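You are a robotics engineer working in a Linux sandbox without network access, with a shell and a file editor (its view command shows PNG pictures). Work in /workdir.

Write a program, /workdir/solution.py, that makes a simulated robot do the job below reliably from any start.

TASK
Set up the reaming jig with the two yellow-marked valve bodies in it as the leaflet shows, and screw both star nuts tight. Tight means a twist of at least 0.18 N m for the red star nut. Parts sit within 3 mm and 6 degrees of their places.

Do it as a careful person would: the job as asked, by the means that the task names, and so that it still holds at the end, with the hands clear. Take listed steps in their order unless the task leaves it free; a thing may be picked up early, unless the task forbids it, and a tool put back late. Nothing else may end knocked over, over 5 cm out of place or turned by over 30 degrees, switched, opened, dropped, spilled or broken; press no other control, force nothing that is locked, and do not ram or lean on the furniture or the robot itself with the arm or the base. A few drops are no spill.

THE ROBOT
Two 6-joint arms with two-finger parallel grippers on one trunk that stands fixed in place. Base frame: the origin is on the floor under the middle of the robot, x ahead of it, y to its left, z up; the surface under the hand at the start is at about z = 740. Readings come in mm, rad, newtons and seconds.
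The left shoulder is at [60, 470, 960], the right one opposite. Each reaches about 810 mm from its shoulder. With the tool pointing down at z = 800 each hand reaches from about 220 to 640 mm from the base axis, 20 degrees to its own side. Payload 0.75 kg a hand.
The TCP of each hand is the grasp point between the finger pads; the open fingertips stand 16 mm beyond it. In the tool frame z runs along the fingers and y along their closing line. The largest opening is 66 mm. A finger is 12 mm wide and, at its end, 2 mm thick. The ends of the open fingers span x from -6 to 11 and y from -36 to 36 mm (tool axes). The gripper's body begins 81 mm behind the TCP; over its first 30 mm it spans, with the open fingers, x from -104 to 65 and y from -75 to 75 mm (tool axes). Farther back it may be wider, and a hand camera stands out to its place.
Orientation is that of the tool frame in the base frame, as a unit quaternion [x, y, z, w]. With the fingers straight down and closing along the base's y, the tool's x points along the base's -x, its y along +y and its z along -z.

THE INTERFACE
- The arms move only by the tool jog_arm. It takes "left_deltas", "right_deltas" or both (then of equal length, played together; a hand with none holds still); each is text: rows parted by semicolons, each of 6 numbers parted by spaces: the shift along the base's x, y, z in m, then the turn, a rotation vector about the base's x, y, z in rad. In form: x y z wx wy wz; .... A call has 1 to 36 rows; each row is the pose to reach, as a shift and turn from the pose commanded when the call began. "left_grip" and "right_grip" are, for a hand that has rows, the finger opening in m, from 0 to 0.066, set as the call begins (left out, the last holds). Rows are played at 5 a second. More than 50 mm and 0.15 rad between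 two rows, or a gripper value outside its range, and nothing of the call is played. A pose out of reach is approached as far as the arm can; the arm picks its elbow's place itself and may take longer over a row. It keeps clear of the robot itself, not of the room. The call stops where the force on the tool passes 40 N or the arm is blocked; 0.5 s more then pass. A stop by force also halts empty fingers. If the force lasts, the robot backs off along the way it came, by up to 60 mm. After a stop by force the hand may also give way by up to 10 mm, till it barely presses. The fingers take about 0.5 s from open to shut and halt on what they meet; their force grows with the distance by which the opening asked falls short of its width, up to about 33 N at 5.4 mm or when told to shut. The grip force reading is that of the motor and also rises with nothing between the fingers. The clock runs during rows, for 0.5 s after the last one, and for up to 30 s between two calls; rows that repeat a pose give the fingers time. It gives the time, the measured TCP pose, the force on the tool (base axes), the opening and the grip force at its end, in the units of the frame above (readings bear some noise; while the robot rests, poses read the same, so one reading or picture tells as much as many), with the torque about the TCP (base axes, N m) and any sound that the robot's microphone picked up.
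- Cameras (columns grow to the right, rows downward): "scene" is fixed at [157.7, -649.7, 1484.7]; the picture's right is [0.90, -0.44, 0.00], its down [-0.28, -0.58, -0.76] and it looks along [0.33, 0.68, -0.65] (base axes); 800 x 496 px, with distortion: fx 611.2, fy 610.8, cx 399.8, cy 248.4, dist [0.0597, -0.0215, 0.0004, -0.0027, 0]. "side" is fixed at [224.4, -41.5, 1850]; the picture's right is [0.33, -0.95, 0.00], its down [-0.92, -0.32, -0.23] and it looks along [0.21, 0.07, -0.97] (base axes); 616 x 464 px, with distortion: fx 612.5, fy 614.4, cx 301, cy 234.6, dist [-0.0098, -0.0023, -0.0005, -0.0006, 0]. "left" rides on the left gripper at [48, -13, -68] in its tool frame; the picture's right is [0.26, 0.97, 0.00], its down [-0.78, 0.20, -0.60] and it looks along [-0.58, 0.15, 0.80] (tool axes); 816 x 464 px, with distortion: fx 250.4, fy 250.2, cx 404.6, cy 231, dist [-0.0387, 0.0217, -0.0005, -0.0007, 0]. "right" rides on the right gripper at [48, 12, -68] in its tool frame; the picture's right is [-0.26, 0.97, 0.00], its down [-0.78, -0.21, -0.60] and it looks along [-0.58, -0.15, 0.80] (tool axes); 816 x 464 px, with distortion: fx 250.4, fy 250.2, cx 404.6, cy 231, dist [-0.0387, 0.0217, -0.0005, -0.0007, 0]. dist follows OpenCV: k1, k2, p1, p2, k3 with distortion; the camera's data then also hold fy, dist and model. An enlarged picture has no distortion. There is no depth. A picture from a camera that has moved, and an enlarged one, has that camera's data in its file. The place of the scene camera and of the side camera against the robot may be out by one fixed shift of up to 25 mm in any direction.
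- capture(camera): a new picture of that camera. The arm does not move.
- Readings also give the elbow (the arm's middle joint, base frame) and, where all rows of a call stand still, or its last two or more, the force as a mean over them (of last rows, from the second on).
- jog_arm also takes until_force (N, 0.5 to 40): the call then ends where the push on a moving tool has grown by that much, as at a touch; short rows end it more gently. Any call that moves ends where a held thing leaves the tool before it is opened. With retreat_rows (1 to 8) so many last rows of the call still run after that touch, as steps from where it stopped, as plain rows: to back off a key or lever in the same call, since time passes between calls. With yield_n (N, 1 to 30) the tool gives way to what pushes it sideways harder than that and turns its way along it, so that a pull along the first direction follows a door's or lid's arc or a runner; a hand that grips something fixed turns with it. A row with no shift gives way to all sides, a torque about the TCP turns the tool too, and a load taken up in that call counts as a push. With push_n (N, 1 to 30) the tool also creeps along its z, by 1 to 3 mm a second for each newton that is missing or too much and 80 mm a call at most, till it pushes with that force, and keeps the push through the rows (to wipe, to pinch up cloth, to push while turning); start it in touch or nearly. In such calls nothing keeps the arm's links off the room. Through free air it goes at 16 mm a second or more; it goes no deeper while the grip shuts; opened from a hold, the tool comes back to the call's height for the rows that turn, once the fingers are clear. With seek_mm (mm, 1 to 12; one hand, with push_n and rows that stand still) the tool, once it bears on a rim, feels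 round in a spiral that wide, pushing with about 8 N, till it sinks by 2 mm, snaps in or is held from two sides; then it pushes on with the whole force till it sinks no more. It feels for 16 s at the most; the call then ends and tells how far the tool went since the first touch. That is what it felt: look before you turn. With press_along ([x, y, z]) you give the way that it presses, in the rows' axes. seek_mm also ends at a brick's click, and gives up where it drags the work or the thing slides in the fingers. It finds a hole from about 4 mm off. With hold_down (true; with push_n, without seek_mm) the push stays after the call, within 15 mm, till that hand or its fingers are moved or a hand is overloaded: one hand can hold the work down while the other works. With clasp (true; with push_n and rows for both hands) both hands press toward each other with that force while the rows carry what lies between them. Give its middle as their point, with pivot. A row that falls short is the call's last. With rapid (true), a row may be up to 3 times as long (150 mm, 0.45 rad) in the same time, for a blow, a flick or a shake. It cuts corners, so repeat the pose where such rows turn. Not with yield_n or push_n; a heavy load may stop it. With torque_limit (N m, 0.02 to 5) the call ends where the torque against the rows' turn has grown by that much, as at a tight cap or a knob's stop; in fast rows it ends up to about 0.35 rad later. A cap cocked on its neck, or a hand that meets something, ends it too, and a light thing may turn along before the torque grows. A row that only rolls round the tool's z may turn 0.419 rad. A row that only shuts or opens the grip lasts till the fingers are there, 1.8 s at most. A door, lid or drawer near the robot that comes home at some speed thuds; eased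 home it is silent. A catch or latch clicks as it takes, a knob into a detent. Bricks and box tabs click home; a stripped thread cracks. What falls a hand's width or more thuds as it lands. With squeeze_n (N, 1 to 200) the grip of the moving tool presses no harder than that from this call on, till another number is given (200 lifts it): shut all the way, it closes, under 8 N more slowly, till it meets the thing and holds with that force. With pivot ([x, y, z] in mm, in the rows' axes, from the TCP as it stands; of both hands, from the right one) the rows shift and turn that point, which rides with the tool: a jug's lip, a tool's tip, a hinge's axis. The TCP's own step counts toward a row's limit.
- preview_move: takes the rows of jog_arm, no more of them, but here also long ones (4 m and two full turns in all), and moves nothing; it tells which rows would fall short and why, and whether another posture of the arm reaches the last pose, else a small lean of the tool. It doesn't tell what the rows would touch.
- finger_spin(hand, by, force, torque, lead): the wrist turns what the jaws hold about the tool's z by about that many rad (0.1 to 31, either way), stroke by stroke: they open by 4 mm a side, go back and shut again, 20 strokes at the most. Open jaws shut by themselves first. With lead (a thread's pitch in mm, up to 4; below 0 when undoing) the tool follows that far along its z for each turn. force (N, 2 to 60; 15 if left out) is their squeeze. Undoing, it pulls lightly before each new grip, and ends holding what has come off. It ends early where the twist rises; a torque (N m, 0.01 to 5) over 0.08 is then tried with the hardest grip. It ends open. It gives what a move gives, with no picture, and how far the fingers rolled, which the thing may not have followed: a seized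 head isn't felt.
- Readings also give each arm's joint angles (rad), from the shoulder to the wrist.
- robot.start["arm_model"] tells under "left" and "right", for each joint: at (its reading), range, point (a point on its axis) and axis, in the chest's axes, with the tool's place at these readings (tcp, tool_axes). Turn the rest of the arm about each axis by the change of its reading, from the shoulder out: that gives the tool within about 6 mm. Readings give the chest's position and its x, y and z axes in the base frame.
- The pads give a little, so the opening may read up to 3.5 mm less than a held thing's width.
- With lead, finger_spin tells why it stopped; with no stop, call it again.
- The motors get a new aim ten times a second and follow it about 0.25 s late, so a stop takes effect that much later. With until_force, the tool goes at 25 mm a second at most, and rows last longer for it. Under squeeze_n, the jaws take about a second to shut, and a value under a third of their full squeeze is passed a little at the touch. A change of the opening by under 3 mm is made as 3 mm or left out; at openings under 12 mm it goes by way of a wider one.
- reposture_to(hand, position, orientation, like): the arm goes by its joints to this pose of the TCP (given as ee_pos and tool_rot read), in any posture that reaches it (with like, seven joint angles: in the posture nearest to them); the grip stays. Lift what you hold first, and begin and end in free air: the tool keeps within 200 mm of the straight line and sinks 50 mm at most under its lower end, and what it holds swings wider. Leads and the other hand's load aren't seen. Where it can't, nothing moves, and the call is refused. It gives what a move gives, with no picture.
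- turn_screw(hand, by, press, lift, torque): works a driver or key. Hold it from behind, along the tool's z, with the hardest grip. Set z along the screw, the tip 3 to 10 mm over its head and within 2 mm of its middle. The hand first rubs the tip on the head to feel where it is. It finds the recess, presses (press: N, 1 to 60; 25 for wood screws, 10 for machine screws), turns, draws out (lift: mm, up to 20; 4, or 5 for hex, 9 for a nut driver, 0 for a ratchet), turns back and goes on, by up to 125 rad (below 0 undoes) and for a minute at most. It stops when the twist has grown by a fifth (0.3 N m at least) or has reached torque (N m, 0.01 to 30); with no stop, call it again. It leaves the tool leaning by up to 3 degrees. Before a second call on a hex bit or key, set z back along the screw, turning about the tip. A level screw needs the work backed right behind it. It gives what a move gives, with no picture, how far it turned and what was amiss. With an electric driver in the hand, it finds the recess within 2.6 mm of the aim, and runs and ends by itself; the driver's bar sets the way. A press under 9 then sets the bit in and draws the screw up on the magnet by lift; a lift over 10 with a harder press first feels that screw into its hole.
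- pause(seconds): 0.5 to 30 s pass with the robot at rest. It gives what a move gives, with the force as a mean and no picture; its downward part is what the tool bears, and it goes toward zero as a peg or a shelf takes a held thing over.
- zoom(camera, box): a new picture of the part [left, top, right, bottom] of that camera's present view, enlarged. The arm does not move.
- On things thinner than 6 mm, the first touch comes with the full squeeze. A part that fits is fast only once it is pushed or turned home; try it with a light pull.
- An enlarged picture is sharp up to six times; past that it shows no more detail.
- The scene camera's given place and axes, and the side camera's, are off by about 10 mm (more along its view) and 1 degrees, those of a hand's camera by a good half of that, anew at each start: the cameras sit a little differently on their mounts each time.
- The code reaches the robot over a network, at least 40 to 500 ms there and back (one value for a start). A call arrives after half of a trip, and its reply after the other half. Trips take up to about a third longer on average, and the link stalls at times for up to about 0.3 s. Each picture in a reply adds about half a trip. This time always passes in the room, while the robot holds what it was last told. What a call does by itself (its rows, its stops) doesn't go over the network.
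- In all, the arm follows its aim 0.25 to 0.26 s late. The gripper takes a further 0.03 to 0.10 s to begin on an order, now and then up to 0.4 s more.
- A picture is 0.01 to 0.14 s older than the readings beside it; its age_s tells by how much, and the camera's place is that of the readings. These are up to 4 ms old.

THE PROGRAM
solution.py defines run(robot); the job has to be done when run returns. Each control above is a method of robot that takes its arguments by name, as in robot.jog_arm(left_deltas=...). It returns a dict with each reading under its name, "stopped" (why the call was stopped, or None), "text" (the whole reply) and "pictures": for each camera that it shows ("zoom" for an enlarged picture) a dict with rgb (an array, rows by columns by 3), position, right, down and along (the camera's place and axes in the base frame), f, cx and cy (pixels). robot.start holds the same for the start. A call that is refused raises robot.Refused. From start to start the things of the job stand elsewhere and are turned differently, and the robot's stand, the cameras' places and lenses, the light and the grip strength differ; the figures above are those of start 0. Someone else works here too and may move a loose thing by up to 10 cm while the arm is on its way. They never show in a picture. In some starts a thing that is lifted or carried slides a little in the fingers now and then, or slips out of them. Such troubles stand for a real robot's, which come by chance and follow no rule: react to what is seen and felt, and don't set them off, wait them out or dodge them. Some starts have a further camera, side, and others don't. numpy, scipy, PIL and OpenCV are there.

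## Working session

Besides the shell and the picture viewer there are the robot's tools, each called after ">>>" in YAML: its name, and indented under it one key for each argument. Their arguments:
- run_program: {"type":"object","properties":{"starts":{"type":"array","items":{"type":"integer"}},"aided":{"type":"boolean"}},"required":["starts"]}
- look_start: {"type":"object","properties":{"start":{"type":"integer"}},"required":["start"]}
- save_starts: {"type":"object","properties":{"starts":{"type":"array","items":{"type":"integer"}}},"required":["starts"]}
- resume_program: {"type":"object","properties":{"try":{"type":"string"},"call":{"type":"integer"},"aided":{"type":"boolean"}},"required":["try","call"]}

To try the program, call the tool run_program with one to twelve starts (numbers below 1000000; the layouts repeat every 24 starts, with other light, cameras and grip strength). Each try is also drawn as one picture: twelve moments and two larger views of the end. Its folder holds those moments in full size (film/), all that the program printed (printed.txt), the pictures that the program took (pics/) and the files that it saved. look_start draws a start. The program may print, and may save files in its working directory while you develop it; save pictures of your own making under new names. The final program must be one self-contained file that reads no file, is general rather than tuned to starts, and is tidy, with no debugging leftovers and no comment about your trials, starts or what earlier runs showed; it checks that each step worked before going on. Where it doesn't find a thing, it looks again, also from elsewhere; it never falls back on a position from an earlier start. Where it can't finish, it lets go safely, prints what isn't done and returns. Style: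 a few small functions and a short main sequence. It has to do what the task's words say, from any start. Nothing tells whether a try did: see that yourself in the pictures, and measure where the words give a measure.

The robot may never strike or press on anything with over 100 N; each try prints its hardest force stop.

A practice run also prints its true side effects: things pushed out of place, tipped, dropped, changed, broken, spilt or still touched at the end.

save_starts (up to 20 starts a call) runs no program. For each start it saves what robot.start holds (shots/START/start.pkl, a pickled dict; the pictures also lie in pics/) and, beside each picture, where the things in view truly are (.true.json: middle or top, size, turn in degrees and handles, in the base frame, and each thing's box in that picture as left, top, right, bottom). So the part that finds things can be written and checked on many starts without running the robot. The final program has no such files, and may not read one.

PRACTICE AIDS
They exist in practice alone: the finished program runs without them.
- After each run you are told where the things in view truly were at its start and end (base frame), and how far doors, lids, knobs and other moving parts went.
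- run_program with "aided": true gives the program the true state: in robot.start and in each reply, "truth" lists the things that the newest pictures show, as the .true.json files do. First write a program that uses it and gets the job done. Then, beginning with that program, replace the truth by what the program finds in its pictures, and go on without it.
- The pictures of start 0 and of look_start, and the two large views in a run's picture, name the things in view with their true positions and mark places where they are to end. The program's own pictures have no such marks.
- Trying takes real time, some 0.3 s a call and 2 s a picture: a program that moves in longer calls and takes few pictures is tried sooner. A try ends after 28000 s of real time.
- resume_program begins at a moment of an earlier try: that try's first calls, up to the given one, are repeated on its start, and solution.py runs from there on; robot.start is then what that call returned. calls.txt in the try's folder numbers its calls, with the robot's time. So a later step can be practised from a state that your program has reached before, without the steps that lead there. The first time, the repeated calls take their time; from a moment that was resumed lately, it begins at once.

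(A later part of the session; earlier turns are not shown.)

View /workdir/view/a.png

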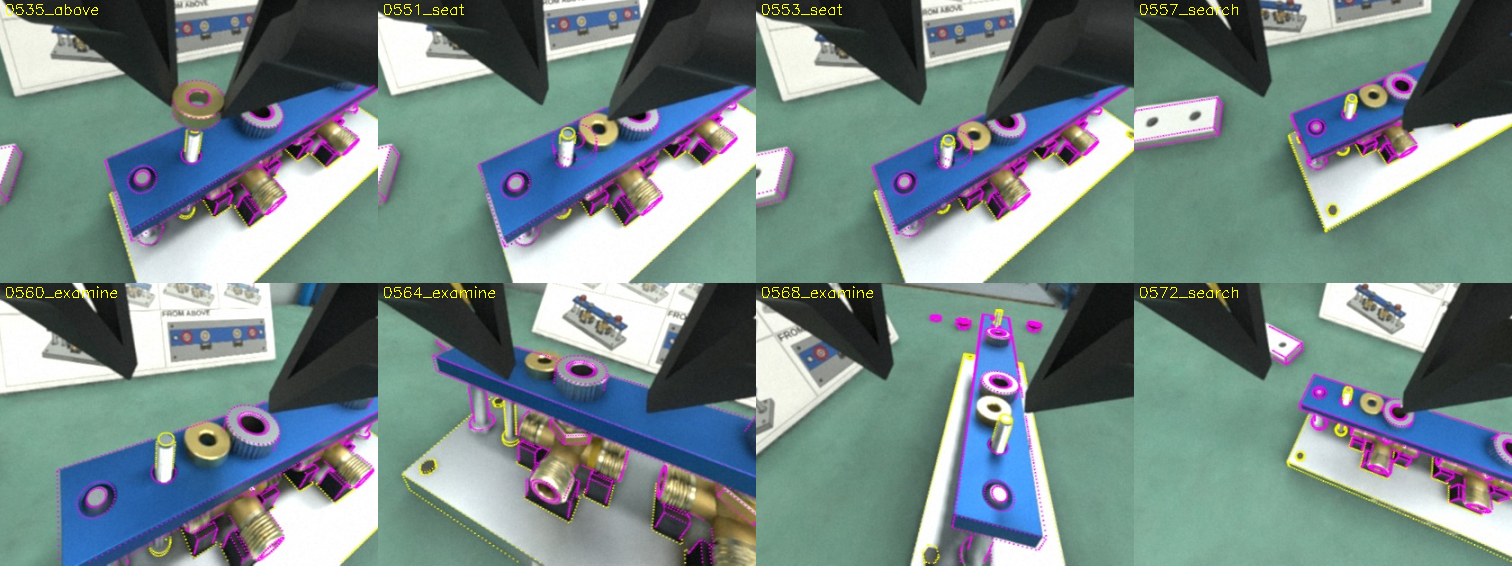

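```bash
cd /workdir; wc -l src/*; cat src/a_geo.py src/b_models.py src/c_arm.py
```

```text
      0 src/__pycache__
    282 src/a_geo.py
    171 src/b_models.py
    222 src/c_arm.py
    258 src/d_see.py
    131 src/f_plan.py
    294 src/g_bench.py
    461 src/h_work.py
   1819 total
"""Sets up the reaming jig with two valve bodies, as its leaflet shows. Units: mm, rad, N."""
import math
from collections import namedtuple
from contextlib import suppress
from functools import cached_property, lru_cache
from itertools import product

import cv2
import numpy as np
from numpy.linalg import inv, norm
from scipy.optimize import least_squares
from scipy.spatial import ConvexHull
from scipy.spatial.transform import Rotation

from devlog import log, dev  #dev
PI, DEG = math.pi, math.pi / 180


class Trouble(Exception):
    """A step did not work."""


# ---------------------------------------------------------------- poses

def turn(x, y, z):
    """The rotation matrix of a rotation vector."""
    return cv2.Rodrigues(np.array([x, y, z], float))[0]


def pose(place=(0, 0, 0), axes=None):
    T = np.eye(4)
    T[:3, 3] = place
    if axes is not None:
        T[:3, :3] = axes
    return T


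def flat(x, y, z=0., yaw=0.):
    return pose((x, y, z), turn(0, 0, yaw))


def spin(x, y, z):
    return pose(axes=turn(x, y, z))


def raised(T, height):
    return pose((0, 0, height)) @ T


def twist(d):
    return pose(d[:3], turn(*d[3:]))


def untwist(T):
    return np.r_[T[:3, 3], Rotation.from_matrix(T[:3, :3]).as_rotvec()]


def adjoint(T):
    """Carries a small twist from the frame T into the frame that T is given in."""
    R = T[:3, :3]
    return np.block([[R, np.cross(T[:3, 3], R.T).T], [np.zeros((3, 3)), R]])


def apply(T, points):
    return np.asarray(points, float) @ T[:3, :3].T + T[:3, 3]


def unit(v):
    return v / np.maximum(norm(v, axis=-1, keepdims=True), 1e-9)


def spread(*sigmas):
    return np.diag(np.array(sigmas, float) ** 2)


def tilt(A, B):
    """The angle between the z axes of two poses."""
    return math.acos(min(1., max(-1., A[:3, 2] @ B[:3, 2])))


# ---------------------------------------------------------------- shapes

def ring(r, z, n=20, at=(0, 0)):
    a = np.arange(n) * 2 * PI / n
    return np.c_[at[0] + r * np.cos(a), at[1] + r * np.sin(a), np.full(n, float(z))]


def rectangle(w, d, z, at=(0, 0)):
    return np.array([[at[0] + a * w / 2, at[1] + b * d / 2, z] for a, b in ((-1, -1), (1, -1), (1, 1), (-1, 1))], float)


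class Shape:
    """A thing as convex solids, with the edges that a camera sees on it."""

    def __init__(self):
        self.points, self.ways = np.zeros((0, 3)), np.zeros((0, 3))
        self.barrels, self.corners, self.faces = [], [], []

    def line(self, a, b, step=1.5):
        a, b = np.array(a, float), np.array(b, float)
        n = max(1, round(norm(b - a) / step))
        self.points = np.r_[self.points, a + np.outer((np.arange(n) + .5) / n, b - a)]
        self.ways = np.r_[self.ways, np.tile(unit(b - a), (n, 1))]
        return self

    def loop(self, corners, step=1.5):
        for a, b in zip(corners, np.roll(corners, -1, 0)):
            self.line(a, b, step)
        return self

    def circle(self, r, z, T=np.eye(4)):
        return self.loop(apply(T, ring(r, z, 36)), 9)

    def solid(self, *corners):
        corners = np.concatenate(corners)
        self.corners.append(corners)
        self.faces.append(np.unique(ConvexHull(corners).equations.round(5), axis=0))
        return self

    def prism(self, base, rise, step=1.5, solid=True):
        top = base + rise
        self.loop(base, step).loop(top, step)
        for a, b in zip(base, top):
            self.line(a, b, step)
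        return self.solid(base, top) if solid else self

    def barrel(self, r, z0, z1, T=np.eye(4), rims=(0, 1), r1=None):
        r1 = r if r1 is None else r1
        for k in rims:
            self.circle((r, r1)[k], (z0, z1)[k], T)
        self.barrels.append((T, r, r1, z0, z1))
        return self.solid(apply(T, ring(r, z0)), apply(T, ring(r1, z1)))

    def add(self, other, T):
        self.points, self.ways = np.r_[self.points, apply(T, other.points)], np.r_[self.ways, other.ways @ T[:3, :3].T]
        self.barrels += [(T @ barrel[0], *barrel[1:]) for barrel in other.barrels]
        for corners in other.corners:
            self.solid(apply(T, corners))
        return self

    def edges(self, eye):
        """Points on the edges and on the barrels' outlines as seen from the eye, with their directions."""
        points, ways = [self.points], [self.ways]
        for T, r0, r1, z0, z1 in self.barrels:
            x, y, z = apply(inv(T), eye)
            ratio = (r0 + (r1 - r0) * (z - z0) / (z1 - z0)) / max(math.hypot(x, y), 1e-6)
            n = int((z1 - z0) / 1.5 + .25)
            for side in (-1, 1) if abs(ratio) < 1 and n else ():
                a = math.atan2(y, x) + side * math.acos(ratio)
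                A, B = apply(T, [[r * math.cos(a), r * math.sin(a), h] for r, h in ((r0, z0), (r1, z1))])
                points.append(A + np.outer((np.arange(n) + .5) / n, B - A))
                ways.append(np.tile(unit(B - A), (n, 1)))
        return np.concatenate(points), np.concatenate(ways)

    def hides(self, eye, points, margin):
        """Which of the points lie behind the solids, grown by the margin."""
        hidden = np.zeros(len(points), bool)
        for faces in self.faces:
            slope = (points - eye) @ faces[:, :3].T
            t = -(faces[:, :3] @ eye + faces[:, 3] - margin) / np.where(np.abs(slope) < 1e-9, 1e-9, slope)
            hidden |= np.where(slope < 0, t, 0).max(1).clip(0) < np.where(slope >= 0, t, 1).min(1).clip(None, 1)
        return hidden

    def distance(self, points, least=25.):
        """How far the nearest of the points stays outside the solids, if that is less than the given length."""
        for corners, faces in zip(self.corners, self.faces):
            near = points
            for k in (2, 0, 1):
                near = near[(near[:, k] > corners[:, k].min() - least) & (near[:, k] < corners[:, k].max() + least)]
            least = (faces[:, :3] @ near.T + faces[:, 3:]).max(0).min(initial=least)
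        return least

    @lru_cache
    def skin(self):
        """Points all over the surface, about 3 mm apart."""
        points = []
        for corners in self.corners:
            for a, b, c in corners[ConvexHull(corners).simplices]:
                n = int(max(norm(a - b), norm(b - c), norm(a - c)) / 2.5) + 1
                i, j = np.triu_indices(n + 1)
                points.append(a + np.outer(i / n, b - a) + np.outer(1 - j / n, c - a))
        points = np.concatenate(points)
        return points[np.unique((points / 3).round(), axis=0, return_index=True)[1]]


# ---------------------------------------------------------------- pictures

class View:
    """A picture with its lens. Points and poses are in the camera's frame."""

    def __init__(self, picture):
        self.rgb = picture['rgb']
        self.size = np.array(self.rgb.shape[1::-1])
        self.focal = np.array([picture['f'], picture.get('fy', picture['f'])])
        self.centre = np.array([picture['cx'], picture['cy']])
        self.dist = np.array(picture.get('dist', np.zeros(5)), float)
        axes = Rotation.from_matrix(np.c_[picture['right'], picture['down'], picture['along']])
        self.told = pose(picture['position'], axes.as_matrix())
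        self.tones = cv2.GaussianBlur(np.sqrt(self.rgb.astype(np.float32) + 8) * 16, (0, 0), .6)

    def pixels(self, points):
        z = np.maximum(points[..., 2], 1.)
        x, y = points[..., 0] / z, points[..., 1] / z
        k1, k2, p1, p2, _ = self.dist
        r = np.minimum(x * x + y * y, 5.)
        g = 1 + k1 * r + k2 * r * r
        bent = [x * g + 2 * p1 * x * y + p2 * (r + 2 * x * x), y * g + p1 * (r + 2 * y * y) + 2 * p2 * x * y]
        return np.stack(bent, -1) * self.focal + self.centre

    def ray(self, pixel):
        lens = np.r_[np.c_[np.diag(self.focal), self.centre], [[0, 0, 1]]]
        xy = cv2.undistortPointsIter(np.array([[pixel]], float), lens, self.dist, None, None, (3, 40, 1e-7))
        return np.r_[xy[0, 0], 1.]

    def inside(self, uv, margin=2):
        return ((uv > margin) & (uv < self.size - 1 - margin)).all(-1)

    def outline(self, shape, T, grow=0):
        """The pixels that a shape covers."""
        mask = np.zeros(self.rgb.shape[:2], np.uint8)
        for corners in shape.corners:
            points = apply(T, corners)
            ahead, behind = points[points[:, 2] > 8][:, None], points[points[:, 2] <= 8]
            if len(ahead) and len(behind):
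                cuts = ahead + (behind - ahead) * ((8 - ahead[..., 2:]) / (behind[:, 2:] - ahead[..., 2:]))
                points = np.r_[ahead[:, 0], cuts.reshape(-1, 3)]
            if len(ahead):
                hull = cv2.convexHull((self.pixels(points).clip(-4000, 4000) * 8).astype(np.int32))
                cv2.fillConvexPoly(mask, hull, 1, shift=3)
        return (cv2.dilate(mask, np.ones((2 * grow + 1,) * 2, np.uint8)) if grow else mask) > 0

    def visible(self, shape, T, others):
        """The edge points of a shape that neither it nor the others hide."""
        eye = inv(T)[:3, 3]
        points, ways = shape.edges(eye)
        seen = apply(T, points)
        ok = (seen[:, 2] > 10) & self.inside(self.pixels(seen))
        ok[ok] = ~shape.hides(eye, points[ok], -.25)
        for other, place in others:
            back = inv(place)
            ok[ok] = ~other.hides(back[:3, 3], apply(back, seen[ok]), .8)
        return points[ok], ways[ok]

    def scan(self, T, points, ways, reach, image):
        """Steps in the image across each edge point: their offsets and strengths, and how a twist moves the point."""
        seen = apply(T, points)
        uv = self.pixels(seen)
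        along = self.pixels(apply(T, points + .2 * ways)) - uv
        weight = np.minimum(norm(along, axis=1) * 4, 1)
        along = unit(along)
        across = np.c_[-along[:, 1], along[:, 0]]
        slide = np.stack([((self.pixels(seen + .1 * T[:3, k]) - uv) * across).sum(1) * 10 for k in range(3)], 1)
        steps = np.arange(-reach - 1, reach + 1.01, .5)
        grid = uv[:, None] + steps[:, None] * across[:, None]
        profile = sum(cv2.remap(image, (grid + k * along[:, None]).astype(np.float32), None, cv2.INTER_LINEAR,
                                borderMode=cv2.BORDER_REPLICATE) for k in (-1, 0, 1)) / 3
        slope = np.sqrt((np.atleast_3d(profile[:, 2:] - profile[:, :-2]) ** 2).mean(2))
        a, b, c = slope[:, :-2], slope[:, 1:-1], slope[:, 2:]
        peak = (b > a) & (b >= c)
        offset = steps[2:-2] + .25 * (a - c) / np.minimum(a - 2 * b + c, -1e-6) * peak
        return np.c_[slide, np.cross(points, slide)], offset, b * peak, weight

    def fit(self, shape, T, prior, reaches, others=(), image=None, start=None, faint=4.):
        """Draws a shape's edges onto the picture's. Gives the pose, the share of edges found and the covariance."""
        guess, trust = T, inv(prior)
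        T = T if start is None else start
        for reach in reaches:
            points, ways = self.visible(shape, T, others)
            if len(points) < 10:
                return T, 0., prior
            J, offset, step, weight = self.scan(T, points, ways, reach, self.tones if image is None else image)
            merit = step ** 2 / (step ** 2 + (2.5 * faint) ** 2) * (step > .6 * faint)
            merit *= np.sqrt(step / np.maximum(step.max(1, keepdims=True), 1e-6))
            moved, d = untwist(inv(guess) @ T), np.zeros(6)
            for width in np.repeat(np.geomspace(max(reach / 2, .7), max(reach / 6, .6), 5), 2):
                match = merit * np.exp(-.5 * ((offset - (J @ d)[:, None]) / width) ** 2)
                total = match.sum(1) + 1e-9
                weighted = J.T * (weight * total / (total + .15) / (2 * width) ** 2)
                H = weighted @ J + trust
                d = np.linalg.solve(H, weighted @ ((match * offset).sum(1) / total) - trust @ moved)
            T = T @ twist(d)
        return T, float(weight @ (total > .15) / weight.sum()), inv(H)
from a_geo import *  #dev


# ---------------------------------------------------------------- the hand and the things

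TABLE, PLATE = 740., 20.
POCKET_DEPTH, VALVE_FOOT, STUD_TOP, THREAD, PITCH = 7., 13., 99., 6.9, 1.25
BRIDGE_FOOT = VALVE_FOOT + 51
BRIDGE_TOP = BRIDGE_FOOT + 12
POCKETS = [flat(x, y, 0, yaw) for x, y, yaw in
           [(x, 10, PI / 2) for x in (-77, -23, 23, 77)] + [(x, -17, 0) for x in (-50, 50)]]
TIP, PAD_X = 16., 3.4


def block(x0, x1, y0, y1, z0, z1):
    return np.array(list(product((x0, x1), (y0, y1), (z0, z1))), float)


@lru_cache
def finger_shape(gap):
    """The fingers in the tool frame, with the edges that the hand's camera sees."""
    hand = Shape()
    for k in (-1, 1):
        def finger(*points):
            return np.array([(x, k * (gap / 2 + y), z) for x, y, z in points])
        front, back = finger((8.5, .8, 16.8), (16.9, 18.9, -25)), finger((-1.6, 0, 16.8), (-24, 6.2, -45))
        for a, b in (front, back, finger((7.5, 0, 16.8), (-.6, 0, 16.8))):
            hand.line(a + .04 * (b - a), b - .04 * (b - a), .8)
        waist = finger((19, 5, -36), (19, 23, -36), (-21, 5, -36), (-21, 23, -36))
        hand.solid(finger((8.5, 0, 16.8), (8.5, .8, 16.8), (-1.6, 0, 16.8), (-1.6, .8, 16.8)), waist)
        hand.solid(waist, finger(*product((-28, 30), (6, 28), (-52, -60))), finger(*product((-22, 22), (6, 29), (-77,))))
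    return hand


@lru_cache
def palm_shape(side):
    """The gripper's body and camera in the tool frame."""
    hand = Shape().solid(block(-22, 22, -77, 77, -101, -76), block(-38, 33, -25, 25, -101, -76))
    hand.solid(block(30, 66, -12 - 13 * side, 12 - 13 * side, -96, -72))
    hand.solid(block(-116, -100, -26, 26, -122, -98), block(-75, -30, -26, 26, -138, -116))
    return hand.solid(block(-40, 35, -35, 35, -235, -101))


def jig_shape():
    jig = Shape().prism(rectangle(300, 100, -PLATE), [0, 0, PLATE], 3)
    for pocket in POCKETS:
        jig.loop(apply(pocket, rectangle(33.6, 17.6, 0)), 2)
    for k in (-1, 1):
        jig.circle(7.5, 0, flat(132 * k, 10)).barrel(7, 0, 4, flat(102 * k, 10))
        jig.barrel(4, 4, STUD_TOP - 1, flat(102 * k, 10), rims=()).circle(3.3, STUD_TOP, flat(102 * k, 10))
        for y in (-39, 39):
            jig.prism(apply(flat(138 * k, y, 0, PI / 2), ring(5.4, 0, 6)), [0, 0, 3], 2)
    return jig


def vee_shape():
    face = np.array([(x, -7, z) for x, z in ((0, 0), (15, 0), (15, 26), (11, 26), (0, 15))], float)
    vee = Shape().prism(np.r_[face[1:], face[3:0:-1] * [-1, 1, 1]], [0, 14, 0], solid=False)
    return vee.solid(face, face * [1, -1, 1]).solid(face * [-1, 1, 1], face * [-1, -1, 1])


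def pillar_shape():
    pillar = Shape().barrel(6, -14, 0, rims=()).barrel(10, 0, 5.3).barrel(6, 5.3, 73, rims=(1,))
    return pillar.barrel(6, 73, 77, rims=(1,), r1=3.8)


def rack_shape():
    return Shape().prism(rectangle(100, 44, 0), [0, 0, 18], 3)
< truncated lines 361-406 >
... entry=0., weight=0., tipped=()):
        self.name, self.shape, self.colour, self.period, self.turns = name, shape, colour, period, turns
        self.holds, self.seats, self.entry, self.weight = holds, seats, entry, weight
        self.choice = 2 * PI / turns if turns < ROUND else 0
        self.corners = np.concatenate(shape.corners)
        self.middle = (self.corners.min(0) + self.corners.max(0)) / 2
        self.radius = norm(self.corners - self.middle, axis=1).max()
        self.rests = [pose((*-apply(R, self.middle)[:2], -apply(R, self.corners)[:, 2].min())) @ R for R in (np.eye(4), *tipped)]

    def turned(self, place, like, period=None):
        """Of the poses that look the same as this one, the nearest to another."""
        R, period = place[:3, :3].T @ like[:3, :3], self.period if period is None else period
        yaw = math.atan2(R[1, 0] - R[0, 1], R[0, 0] + R[1, 1])
        return place @ spin(0, 0, round(yaw / period) * period if period else yaw)


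def pair(x, z):
    return [flat(-x, 10, z), flat(x, 10, z)]


ON_FACE, ON_END, UPSIDE_DOWN = spin(PI / 2, 0, 0), spin(0, PI / 2, 0), spin(PI, 0, 0)
JIG = Kind('jig', jig_shape(), 'steel', 2 * PI)
RACK = Kind('rack', rack_shape(), 'steel', PI)
RACK_HOLES = [flat(-25, 0, 18), flat(25, 0, 18)]
FULL_RACK = Kind('full rack', rack_shape().add(pillar_shape(), RACK_HOLES[0]).add(pillar_shape(), RACK_HOLES[1]), 'steel', PI)
VEE = Kind('vee block', vee_shape(), 'black', PI, 2, [(PI / 2, 30, 15), (0, 14, 11.5)],
           [raised(pocket, -POCKET_DEPTH) for pocket in POCKETS], POCKET_DEPTH, .7, [ON_FACE, ON_END, UPSIDE_DOWN])
PILLAR = Kind('guide pillar', pillar_shape(), 'steel', 0, ROUND, [(0, 12, 30), (0, 12, 54)], pair(132, 0), 14, .8,
              [spin(0, PI / 2 + .06, 0)])
VALVE = Kind('valve body', valve_shape(), 'brass', 2 * PI, 1, [(k * PI / 12, 27, 37.5) for k in range(24)],
             pair(50, VALVE_FOOT), 8, 2.)
BRIDGE = Kind('bridge plate', bridge_shape(), 'blue', PI, 2, [(0, 40, 2)], [flat(0, 10, BRIDGE_FOOT)],
              STUD_TOP - BRIDGE_FOOT, 3.4)
BUSH = Kind('guide bush', bush_shape(), 'steel', 0, ROUND, [(0, 30, 13)], pair(50, BRIDGE_TOP - 11), 11, .5, [ON_END, UPSIDE_DOWN])
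WASHER = Kind('washer', washer_shape(), 'brass', 0, ROUND, [(0, 24, 2)], pair(102, BRIDGE_TOP), STUD_TOP - BRIDGE_TOP, .3)
NUT = Kind('star nut', nut_shape(), 'red', 0, ROUND, [(0, 35, 8.5)], pair(102, BRIDGE_TOP + 8 + THREAD), 8, .3, [ON_END, UPSIDE_DOWN])
STEPS = [VEE, PILLAR, VALVE, BRIDGE, BUSH, WASHER, NUT]


class Thing:
    """A thing at its place.

    doubt: how poorly it was seen; seat: its seat in the jig once it is built in; sunk: how far it is screwed down.
    """

    def __init__(self, kind, place, doubt=0.):
        self.kind, self.place, self.doubt, self.seat, self.sunk = kind, place, doubt, None, 0.

    @property
    def middle(self):
        return apply(self.place, self.kind.middle)

    @property
    def upright(self):
        return self.place[2, 2] > .98

    def overlaps(self, other):
        return any(a.kind.shape.distance(apply(inv(a.place), [b.middle])) < 8 for a, b in ((self, other), (other, self)))
from b_models import *  #dev


# ---------------------------------------------------------------- the arms

SIDES = {'left': 1, 'right': -1}
DOWN = pose(axes=np.diag([-1., 1, -1]))
UPPER_ARM, FOREARM, HAND, CROOK = math.hypot(60, 300), 300., 200., math.atan2(60, 300)
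LOWEST, HIGHEST = np.array([-1.6, -1.5, .55, -2.6, .3, -2.95]), np.array([1.6, 1.15, 2.9, 2.6, 2.1, 2.95])
SAG = np.array([0, 2.8, 1.8, 9, 9, 9]) / 1000
STICK, STICK_LOADED = np.array([2.8, 4, 7, 3, 4.4, 3]) / 1000, np.array([0, 1.45, 0, 0, 0, 0]) / 1000
TRUNK, CHEST = 185., 160.
LEAST_MOVE = np.array([.8, 1, 1.5, 2, 2, 2]) / 1000


def links(side, q):
    """The frames of the six joints and of the tool."""
    steps = [((60, 470 * side, 960), (0, 0, -side * q[0])), ((0, 0, 0), (0, q[1], 0)),
             ((60, 0, 300), (0, q[2] - PI / 2, 0)), ((FOREARM, 0, 0), (-side * q[3], 0, 0)),
             ((0, 0, 0), (0, q[4], 0)), ((0, 0, 0), (-side * q[5], 0, 0)), ((HAND, 0, 0), (0, PI / 2, 0))]
    frames = [np.eye(4)]
    for place, rotation in steps:
        frames.append(frames[-1] @ pose(place, turn(*rotation)))
    return frames[1:]


def joints_for(side, T, least_elbow=.4):
    """The elbow-up joint angles for a tool pose or an array of them; out of reach, the arm points at it."""
    x, y, z = np.moveaxis(T[..., :3, 3] - HAND * T[..., :3, 2] - (60, 470 * side, 960), -1, 0)
    stretch = (x * x + y * y + z * z - UPPER_ARM ** 2 - FOREARM ** 2) / (2 * UPPER_ARM * FOREARM)
    bend, yaw = np.arccos(np.clip(stretch, -1, math.cos(least_elbow - CROOK))), np.arctan2(y, x)
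    rise = np.arctan2(z, np.hypot(x, y)) + np.arctan2(FOREARM * np.sin(bend), UPPER_ARM + FOREARM * np.cos(bend))
    M = Rotation.from_euler('ZY', np.c_[np.ravel(yaw), np.ravel(bend - rise)]).inv().as_matrix()
    M = M.reshape(*T.shape[:-2], 3, 3) @ T[..., :3, :3]
    return np.stack([-side * yaw, PI / 2 - CROOK - rise, bend + CROOK, -side * np.arctan2(M[..., 1, 2], -M[..., 2, 2]),
                     np.arccos(M[..., 0, 2].clip(-1, 1)), -side * np.arctan2(M[..., 0, 1], -M[..., 0, 0])], -1)


def joint_twists(side, frames):
    """How each joint moves the tool, as twists in the base frame."""
    axes = [-side * frames[0][:3, 2], frames[1][:3, 1], frames[2][:3, 1],
            -side * frames[3][:3, 0], frames[4][:3, 1], -side * frames[5][:3, 0]]
    return np.c_[np.cross([F[:3, 3] for F in frames[:6]], axes), axes].T


def tool_pose(place, yaw=0., lean=0.):
    """Fingers down, leaning away from the camera's side; at yaw 0 the camera is on the robot's side."""
    return flat(*place, yaw) @ spin(0, -lean, 0) @ DOWN


class Arm:
    """One arm, steered by its joint readings against sag and friction, and calibrated by its camera."""

    def __init__(self, robot, name):
        self.robot, self.name, self.side = robot, name, SIDES[name]
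        self.read(robot.start)
        self.aim, self.edge, self.bias, self.slack = None, np.zeros(6), np.zeros(6), np.zeros(6)
        self.opening, self.held, self.grasp, self.partner, self.adrift = 66., None, None, None, True
        self.mount = inv(links(self.side, self.q)[-1]) @ View(robot.start['pictures'][name]).told
        self.errors = np.zeros(15)
        self.doubt = spread(.03, .015, .015, .05, .03, .03, 15, 15, .5, .5, .3, 1.5, .004, .004, .004)
        self.parking = tool_pose((290, 480 * self.side, 1020))

    def read(self, reply):
        angles = np.delete(reply[self.name + '_joint angles'], 2)

        def misfit(q):
            frames = links(self.side, q)
            return np.r_[(q - angles) / .0003, (frames[-1][:3, 3] - reply[self.name + '_ee_pos']) / .04,
                         (frames[2][:3, 3] - reply[self.name + '_elbow']) / .06]
        self.q = least_squares(misfit, angles, method='lm', max_nfev=21).x
        self.gap, self.reply = reply[self.name + '_finger_gap'], reply

    def tool(self, q=None):
        """Where the fingers truly are at these joint readings."""
        q = self.q if q is None else q
        return pose(self.errors[6:9]) @ links(self.side, q + self.errors[:6])[-1] @ twist(self.errors[9:])

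    def solve(self, T, least_elbow=.4):
        T = pose(-self.errors[6:9]) @ T @ inv(twist(self.errors[9:]))
        return joints_for(self.side, T, least_elbow + self.errors[2]) - self.errors[:6]

    def lifted(self, q, level):
        """Joint angles that hold the tool at a height straight above where these do, or as nearly as the joints can."""
        T = self.tool(q)
        change = self.solve(raised(T, level - T[2, 3]), min(.8, q[2])) - q
        return np.clip(q + (change + PI) % (2 * PI) - PI, LOWEST - .15, HIGHEST + .1)

    def allows(self, q, spare=0.):
        return ((q > LOWEST - spare) & (q < HIGHEST + spare)).all(-1)

    def aloft(self, tool, margin=0.):
        """Whether the hand and the wrist keep off the robot's trunk, its shoulders and the table."""
        corners = np.concatenate(palm_shape(self.side).corners)
        x, y, z = np.moveaxis(tool[..., :3, :3] @ corners.T + tool[..., :3, 3:], -2, 0)
        return ((np.hypot(x, y) > TRUNK + margin) & ((x > CHEST + margin / 2) | (z > 960)) & (z > TABLE + 4)).all(-1)

    def uncertainty(self, q, frame):
        """How the calibration errors move the hand, as twists in a frame, and the covariance of that."""
        frames = links(self.side, q + self.errors[:6])
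        hand = adjoint(inv(frame) @ self.tool(q))
        J = np.c_[adjoint(inv(frame)) @ np.c_[joint_twists(self.side, frames), np.eye(6, 3)], hand]
        return J, J @ self.doubt @ J.T + hand @ spread(.6, .6, .6, .003, .003, .003) @ hand.T

    def learn(self, J, prior, shift, posterior):
        """Takes in that the hand was seen off its reckoned pose by a twist."""
        gain = self.doubt @ J.T @ inv(prior)
        self.errors = self.errors + gain @ shift
        self.doubt = self.doubt - gain @ (prior - posterior) @ gain.T

    def give(self, q):
        """How far each joint sags under its load, and half the width of its friction band."""
        frames = links(self.side, q)
        at = [F[:3, 3] for F in frames]
        weights = [(1, (at[1] + at[2]) / 2, 7.8), (2, (at[2] + at[3]) / 2, 7.4),
                   (5, apply(frames[6], (-12, 0, -120)), 8.3), (5, at[6], self.held.kind.weight if self.held else 0)]
        twists = joint_twists(self.side, frames)
        torque = sum(-w / 1000 * (twists[2] + twists[3] * p[1] - twists[4] * p[0]) * (np.arange(6) <= last)
                     for last, p, w in weights)
        return SAG * torque, STICK + STICK_LOADED * np.abs(torque) + self.slack

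    def order(self, control, **arguments):
        try:
            self.read(getattr(self.robot, control)(**arguments))
        except self.robot.Refused as refusal:
            self.aim, self.adrift = self.q - self.give(self.q)[0], True
            raise Trouble(f'the robot refused: {refusal}') from None

    def play(self, aims, opening=None, **options):
        """Sends joint aims as rows. After a stop, the pose commanded to either arm is only roughly known."""
        if opening is not None:
            self.opening = opening
            options[self.name + '_grip'] = opening / 1000
        for first in range(0, len(aims), 36):
            start, rows = links(self.side, self.aim)[-1], []
            for self.aim in aims[first:first + 36]:
                T = links(self.side, self.aim)[-1]
                row = np.r_[(T[:3, 3] - start[:3, 3]) / 1000, untwist(T @ inv(start))[3:]]
                rows.append(' '.join(f'{value:.6f}' for value in row))
            self.order('jog_arm', **{self.name + '_deltas': '; '.join(rows)}, **options)
            if self.reply['stopped'] or 'out of reach' in self.reply['text']:
                self.aim, self.edge, self.adrift, self.partner.adrift = self.q.copy(), np.zeros(6), True, True
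                raise Trouble(self.reply['stopped'] or 'the arm fell short')

    def pace(self, a, b, step):
        """Joint angles from a to b, in rows that the robot takes; shorter ones with the arm stretched out."""
        n = 1
        while True:
            path = [a + (b - a) * k / n for k in range(n + 1)]
            poses = [links(self.side, q)[-1] for q in path]
            moves = np.array([untwist(inv(A) @ B) for A, B in zip(poses, poses[1:])])
            bend = min(a[2], b[2]) - CROOK
            need = max(norm(moves[:, :3], axis=1).max() / min(step, 12 + 22 * bend ** 2), norm(moves[:, 3:], axis=1).max() / .135,
                       abs(b[2] - a[2]) / n / (.02 + .12 * bend))
            if need <= 1:
                return path[1:]
            n = math.ceil(n * need)

    def follow(self, path, step=40., opening=None, hold=1, touching=False, **options):
        """Goes through joint readings, each joint leading by its friction and sag."""
        last, aims, moved = self.q, [self.aim], np.zeros(6, bool)
        for q in path:
            sag, stick = self.give(q)
            moves = np.abs(q - last) > LEAST_MOVE
            self.edge, moved = np.where(moves, np.sign(q - last), self.edge), moved | moves
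            self.bias = self.bias * math.exp(-(norm(q - last) / .35) ** 2)
            aims += self.pace(aims[-1], np.where(moved, q - sag + self.edge * stick + self.bias, aims[0]), step)
            last = np.where(moves, q, last)
        self.play(aims[1:] + aims[-1:] * hold, opening, **options)
        if not touching:
            short = moved * np.clip(path[-1] - self.q, -.012, .012)
            self.bias = self.bias + .4 * short
            self.slack = np.clip(self.slack + .08 * self.edge * short * (not self.adrift), -.002, .008)

    def repose(self, q):
        """Goes to joint angles through free air, and so comes to know the commanded pose."""
        T = links(self.side, q)[-1]
        self.order('reposture_to', hand=self.name, position=T[:3, 3].tolist(), like=np.insert(q, 2, 0).tolist(),
                   orientation=Rotation.from_matrix(T[:3, :3]).as_quat().tolist())
        self.aim, self.edge, self.bias, self.adrift = q, np.zeros(6), np.zeros(6), False

    def miss(self, T, point=(PAD_X, 0, TIP)):
        """How far a point of the hand is from where the tool pose T would have it."""
        return apply(T, point) - apply(self.tool(), point)

    def slide(self, T, step=12., **options):
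        """Goes straight to a tool pose."""
        now = self.tool()
        n = int(norm(T[:3, 3] - now[:3, 3]) / 25) + 1
        move = untwist(inv(now) @ T)
        path = [self.solve(now @ twist(move * k / n)) for k in range(1, n + 1)]
        if not all(self.allows(q, .14) for q in path):
            raise Trouble('out of reach')
        self.follow(path, step, **options)

    def settle(self, T, across=.7, upright=1.5, point=(PAD_X, 0, TIP), tries=6):
        """Corrects until a point of the hand is at its place."""
        for _ in range(tries):
            miss = self.miss(T, point)
            if norm(miss[:2]) < across and abs(miss[2]) < upright and norm(untwist(inv(T) @ self.tool())[3:]) < .012:
                return
            self.slide(T)
            log('   settle', self.miss(T, point))  #dev

    def ease(self, T):
        """Goes to a tool pose from pressing on something."""
        log('NOTE ease')  #dev
        self.bias = np.zeros(6)
        self.slide(T, touching=True)

    def empty(self):
        """Whether the fingers have closed on nothing."""
        return self.gap < self.opening + 2 or 'left the tool' in str(self.reply.get('stopped'))

    def grip(self, opening):
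        self.play([self.aim] * 4, opening)

    def look(self):
        """A picture by the hand's camera, with the joint readings and the hand as it shows in it."""
        view = View(self.robot.capture(camera=self.name)['pictures'][self.name])
        view.arm, view.q, view.hand = self, self.q, finger_shape(round(self.gap, 1))
        return viewwc: src/__pycache__: Is a directory
```

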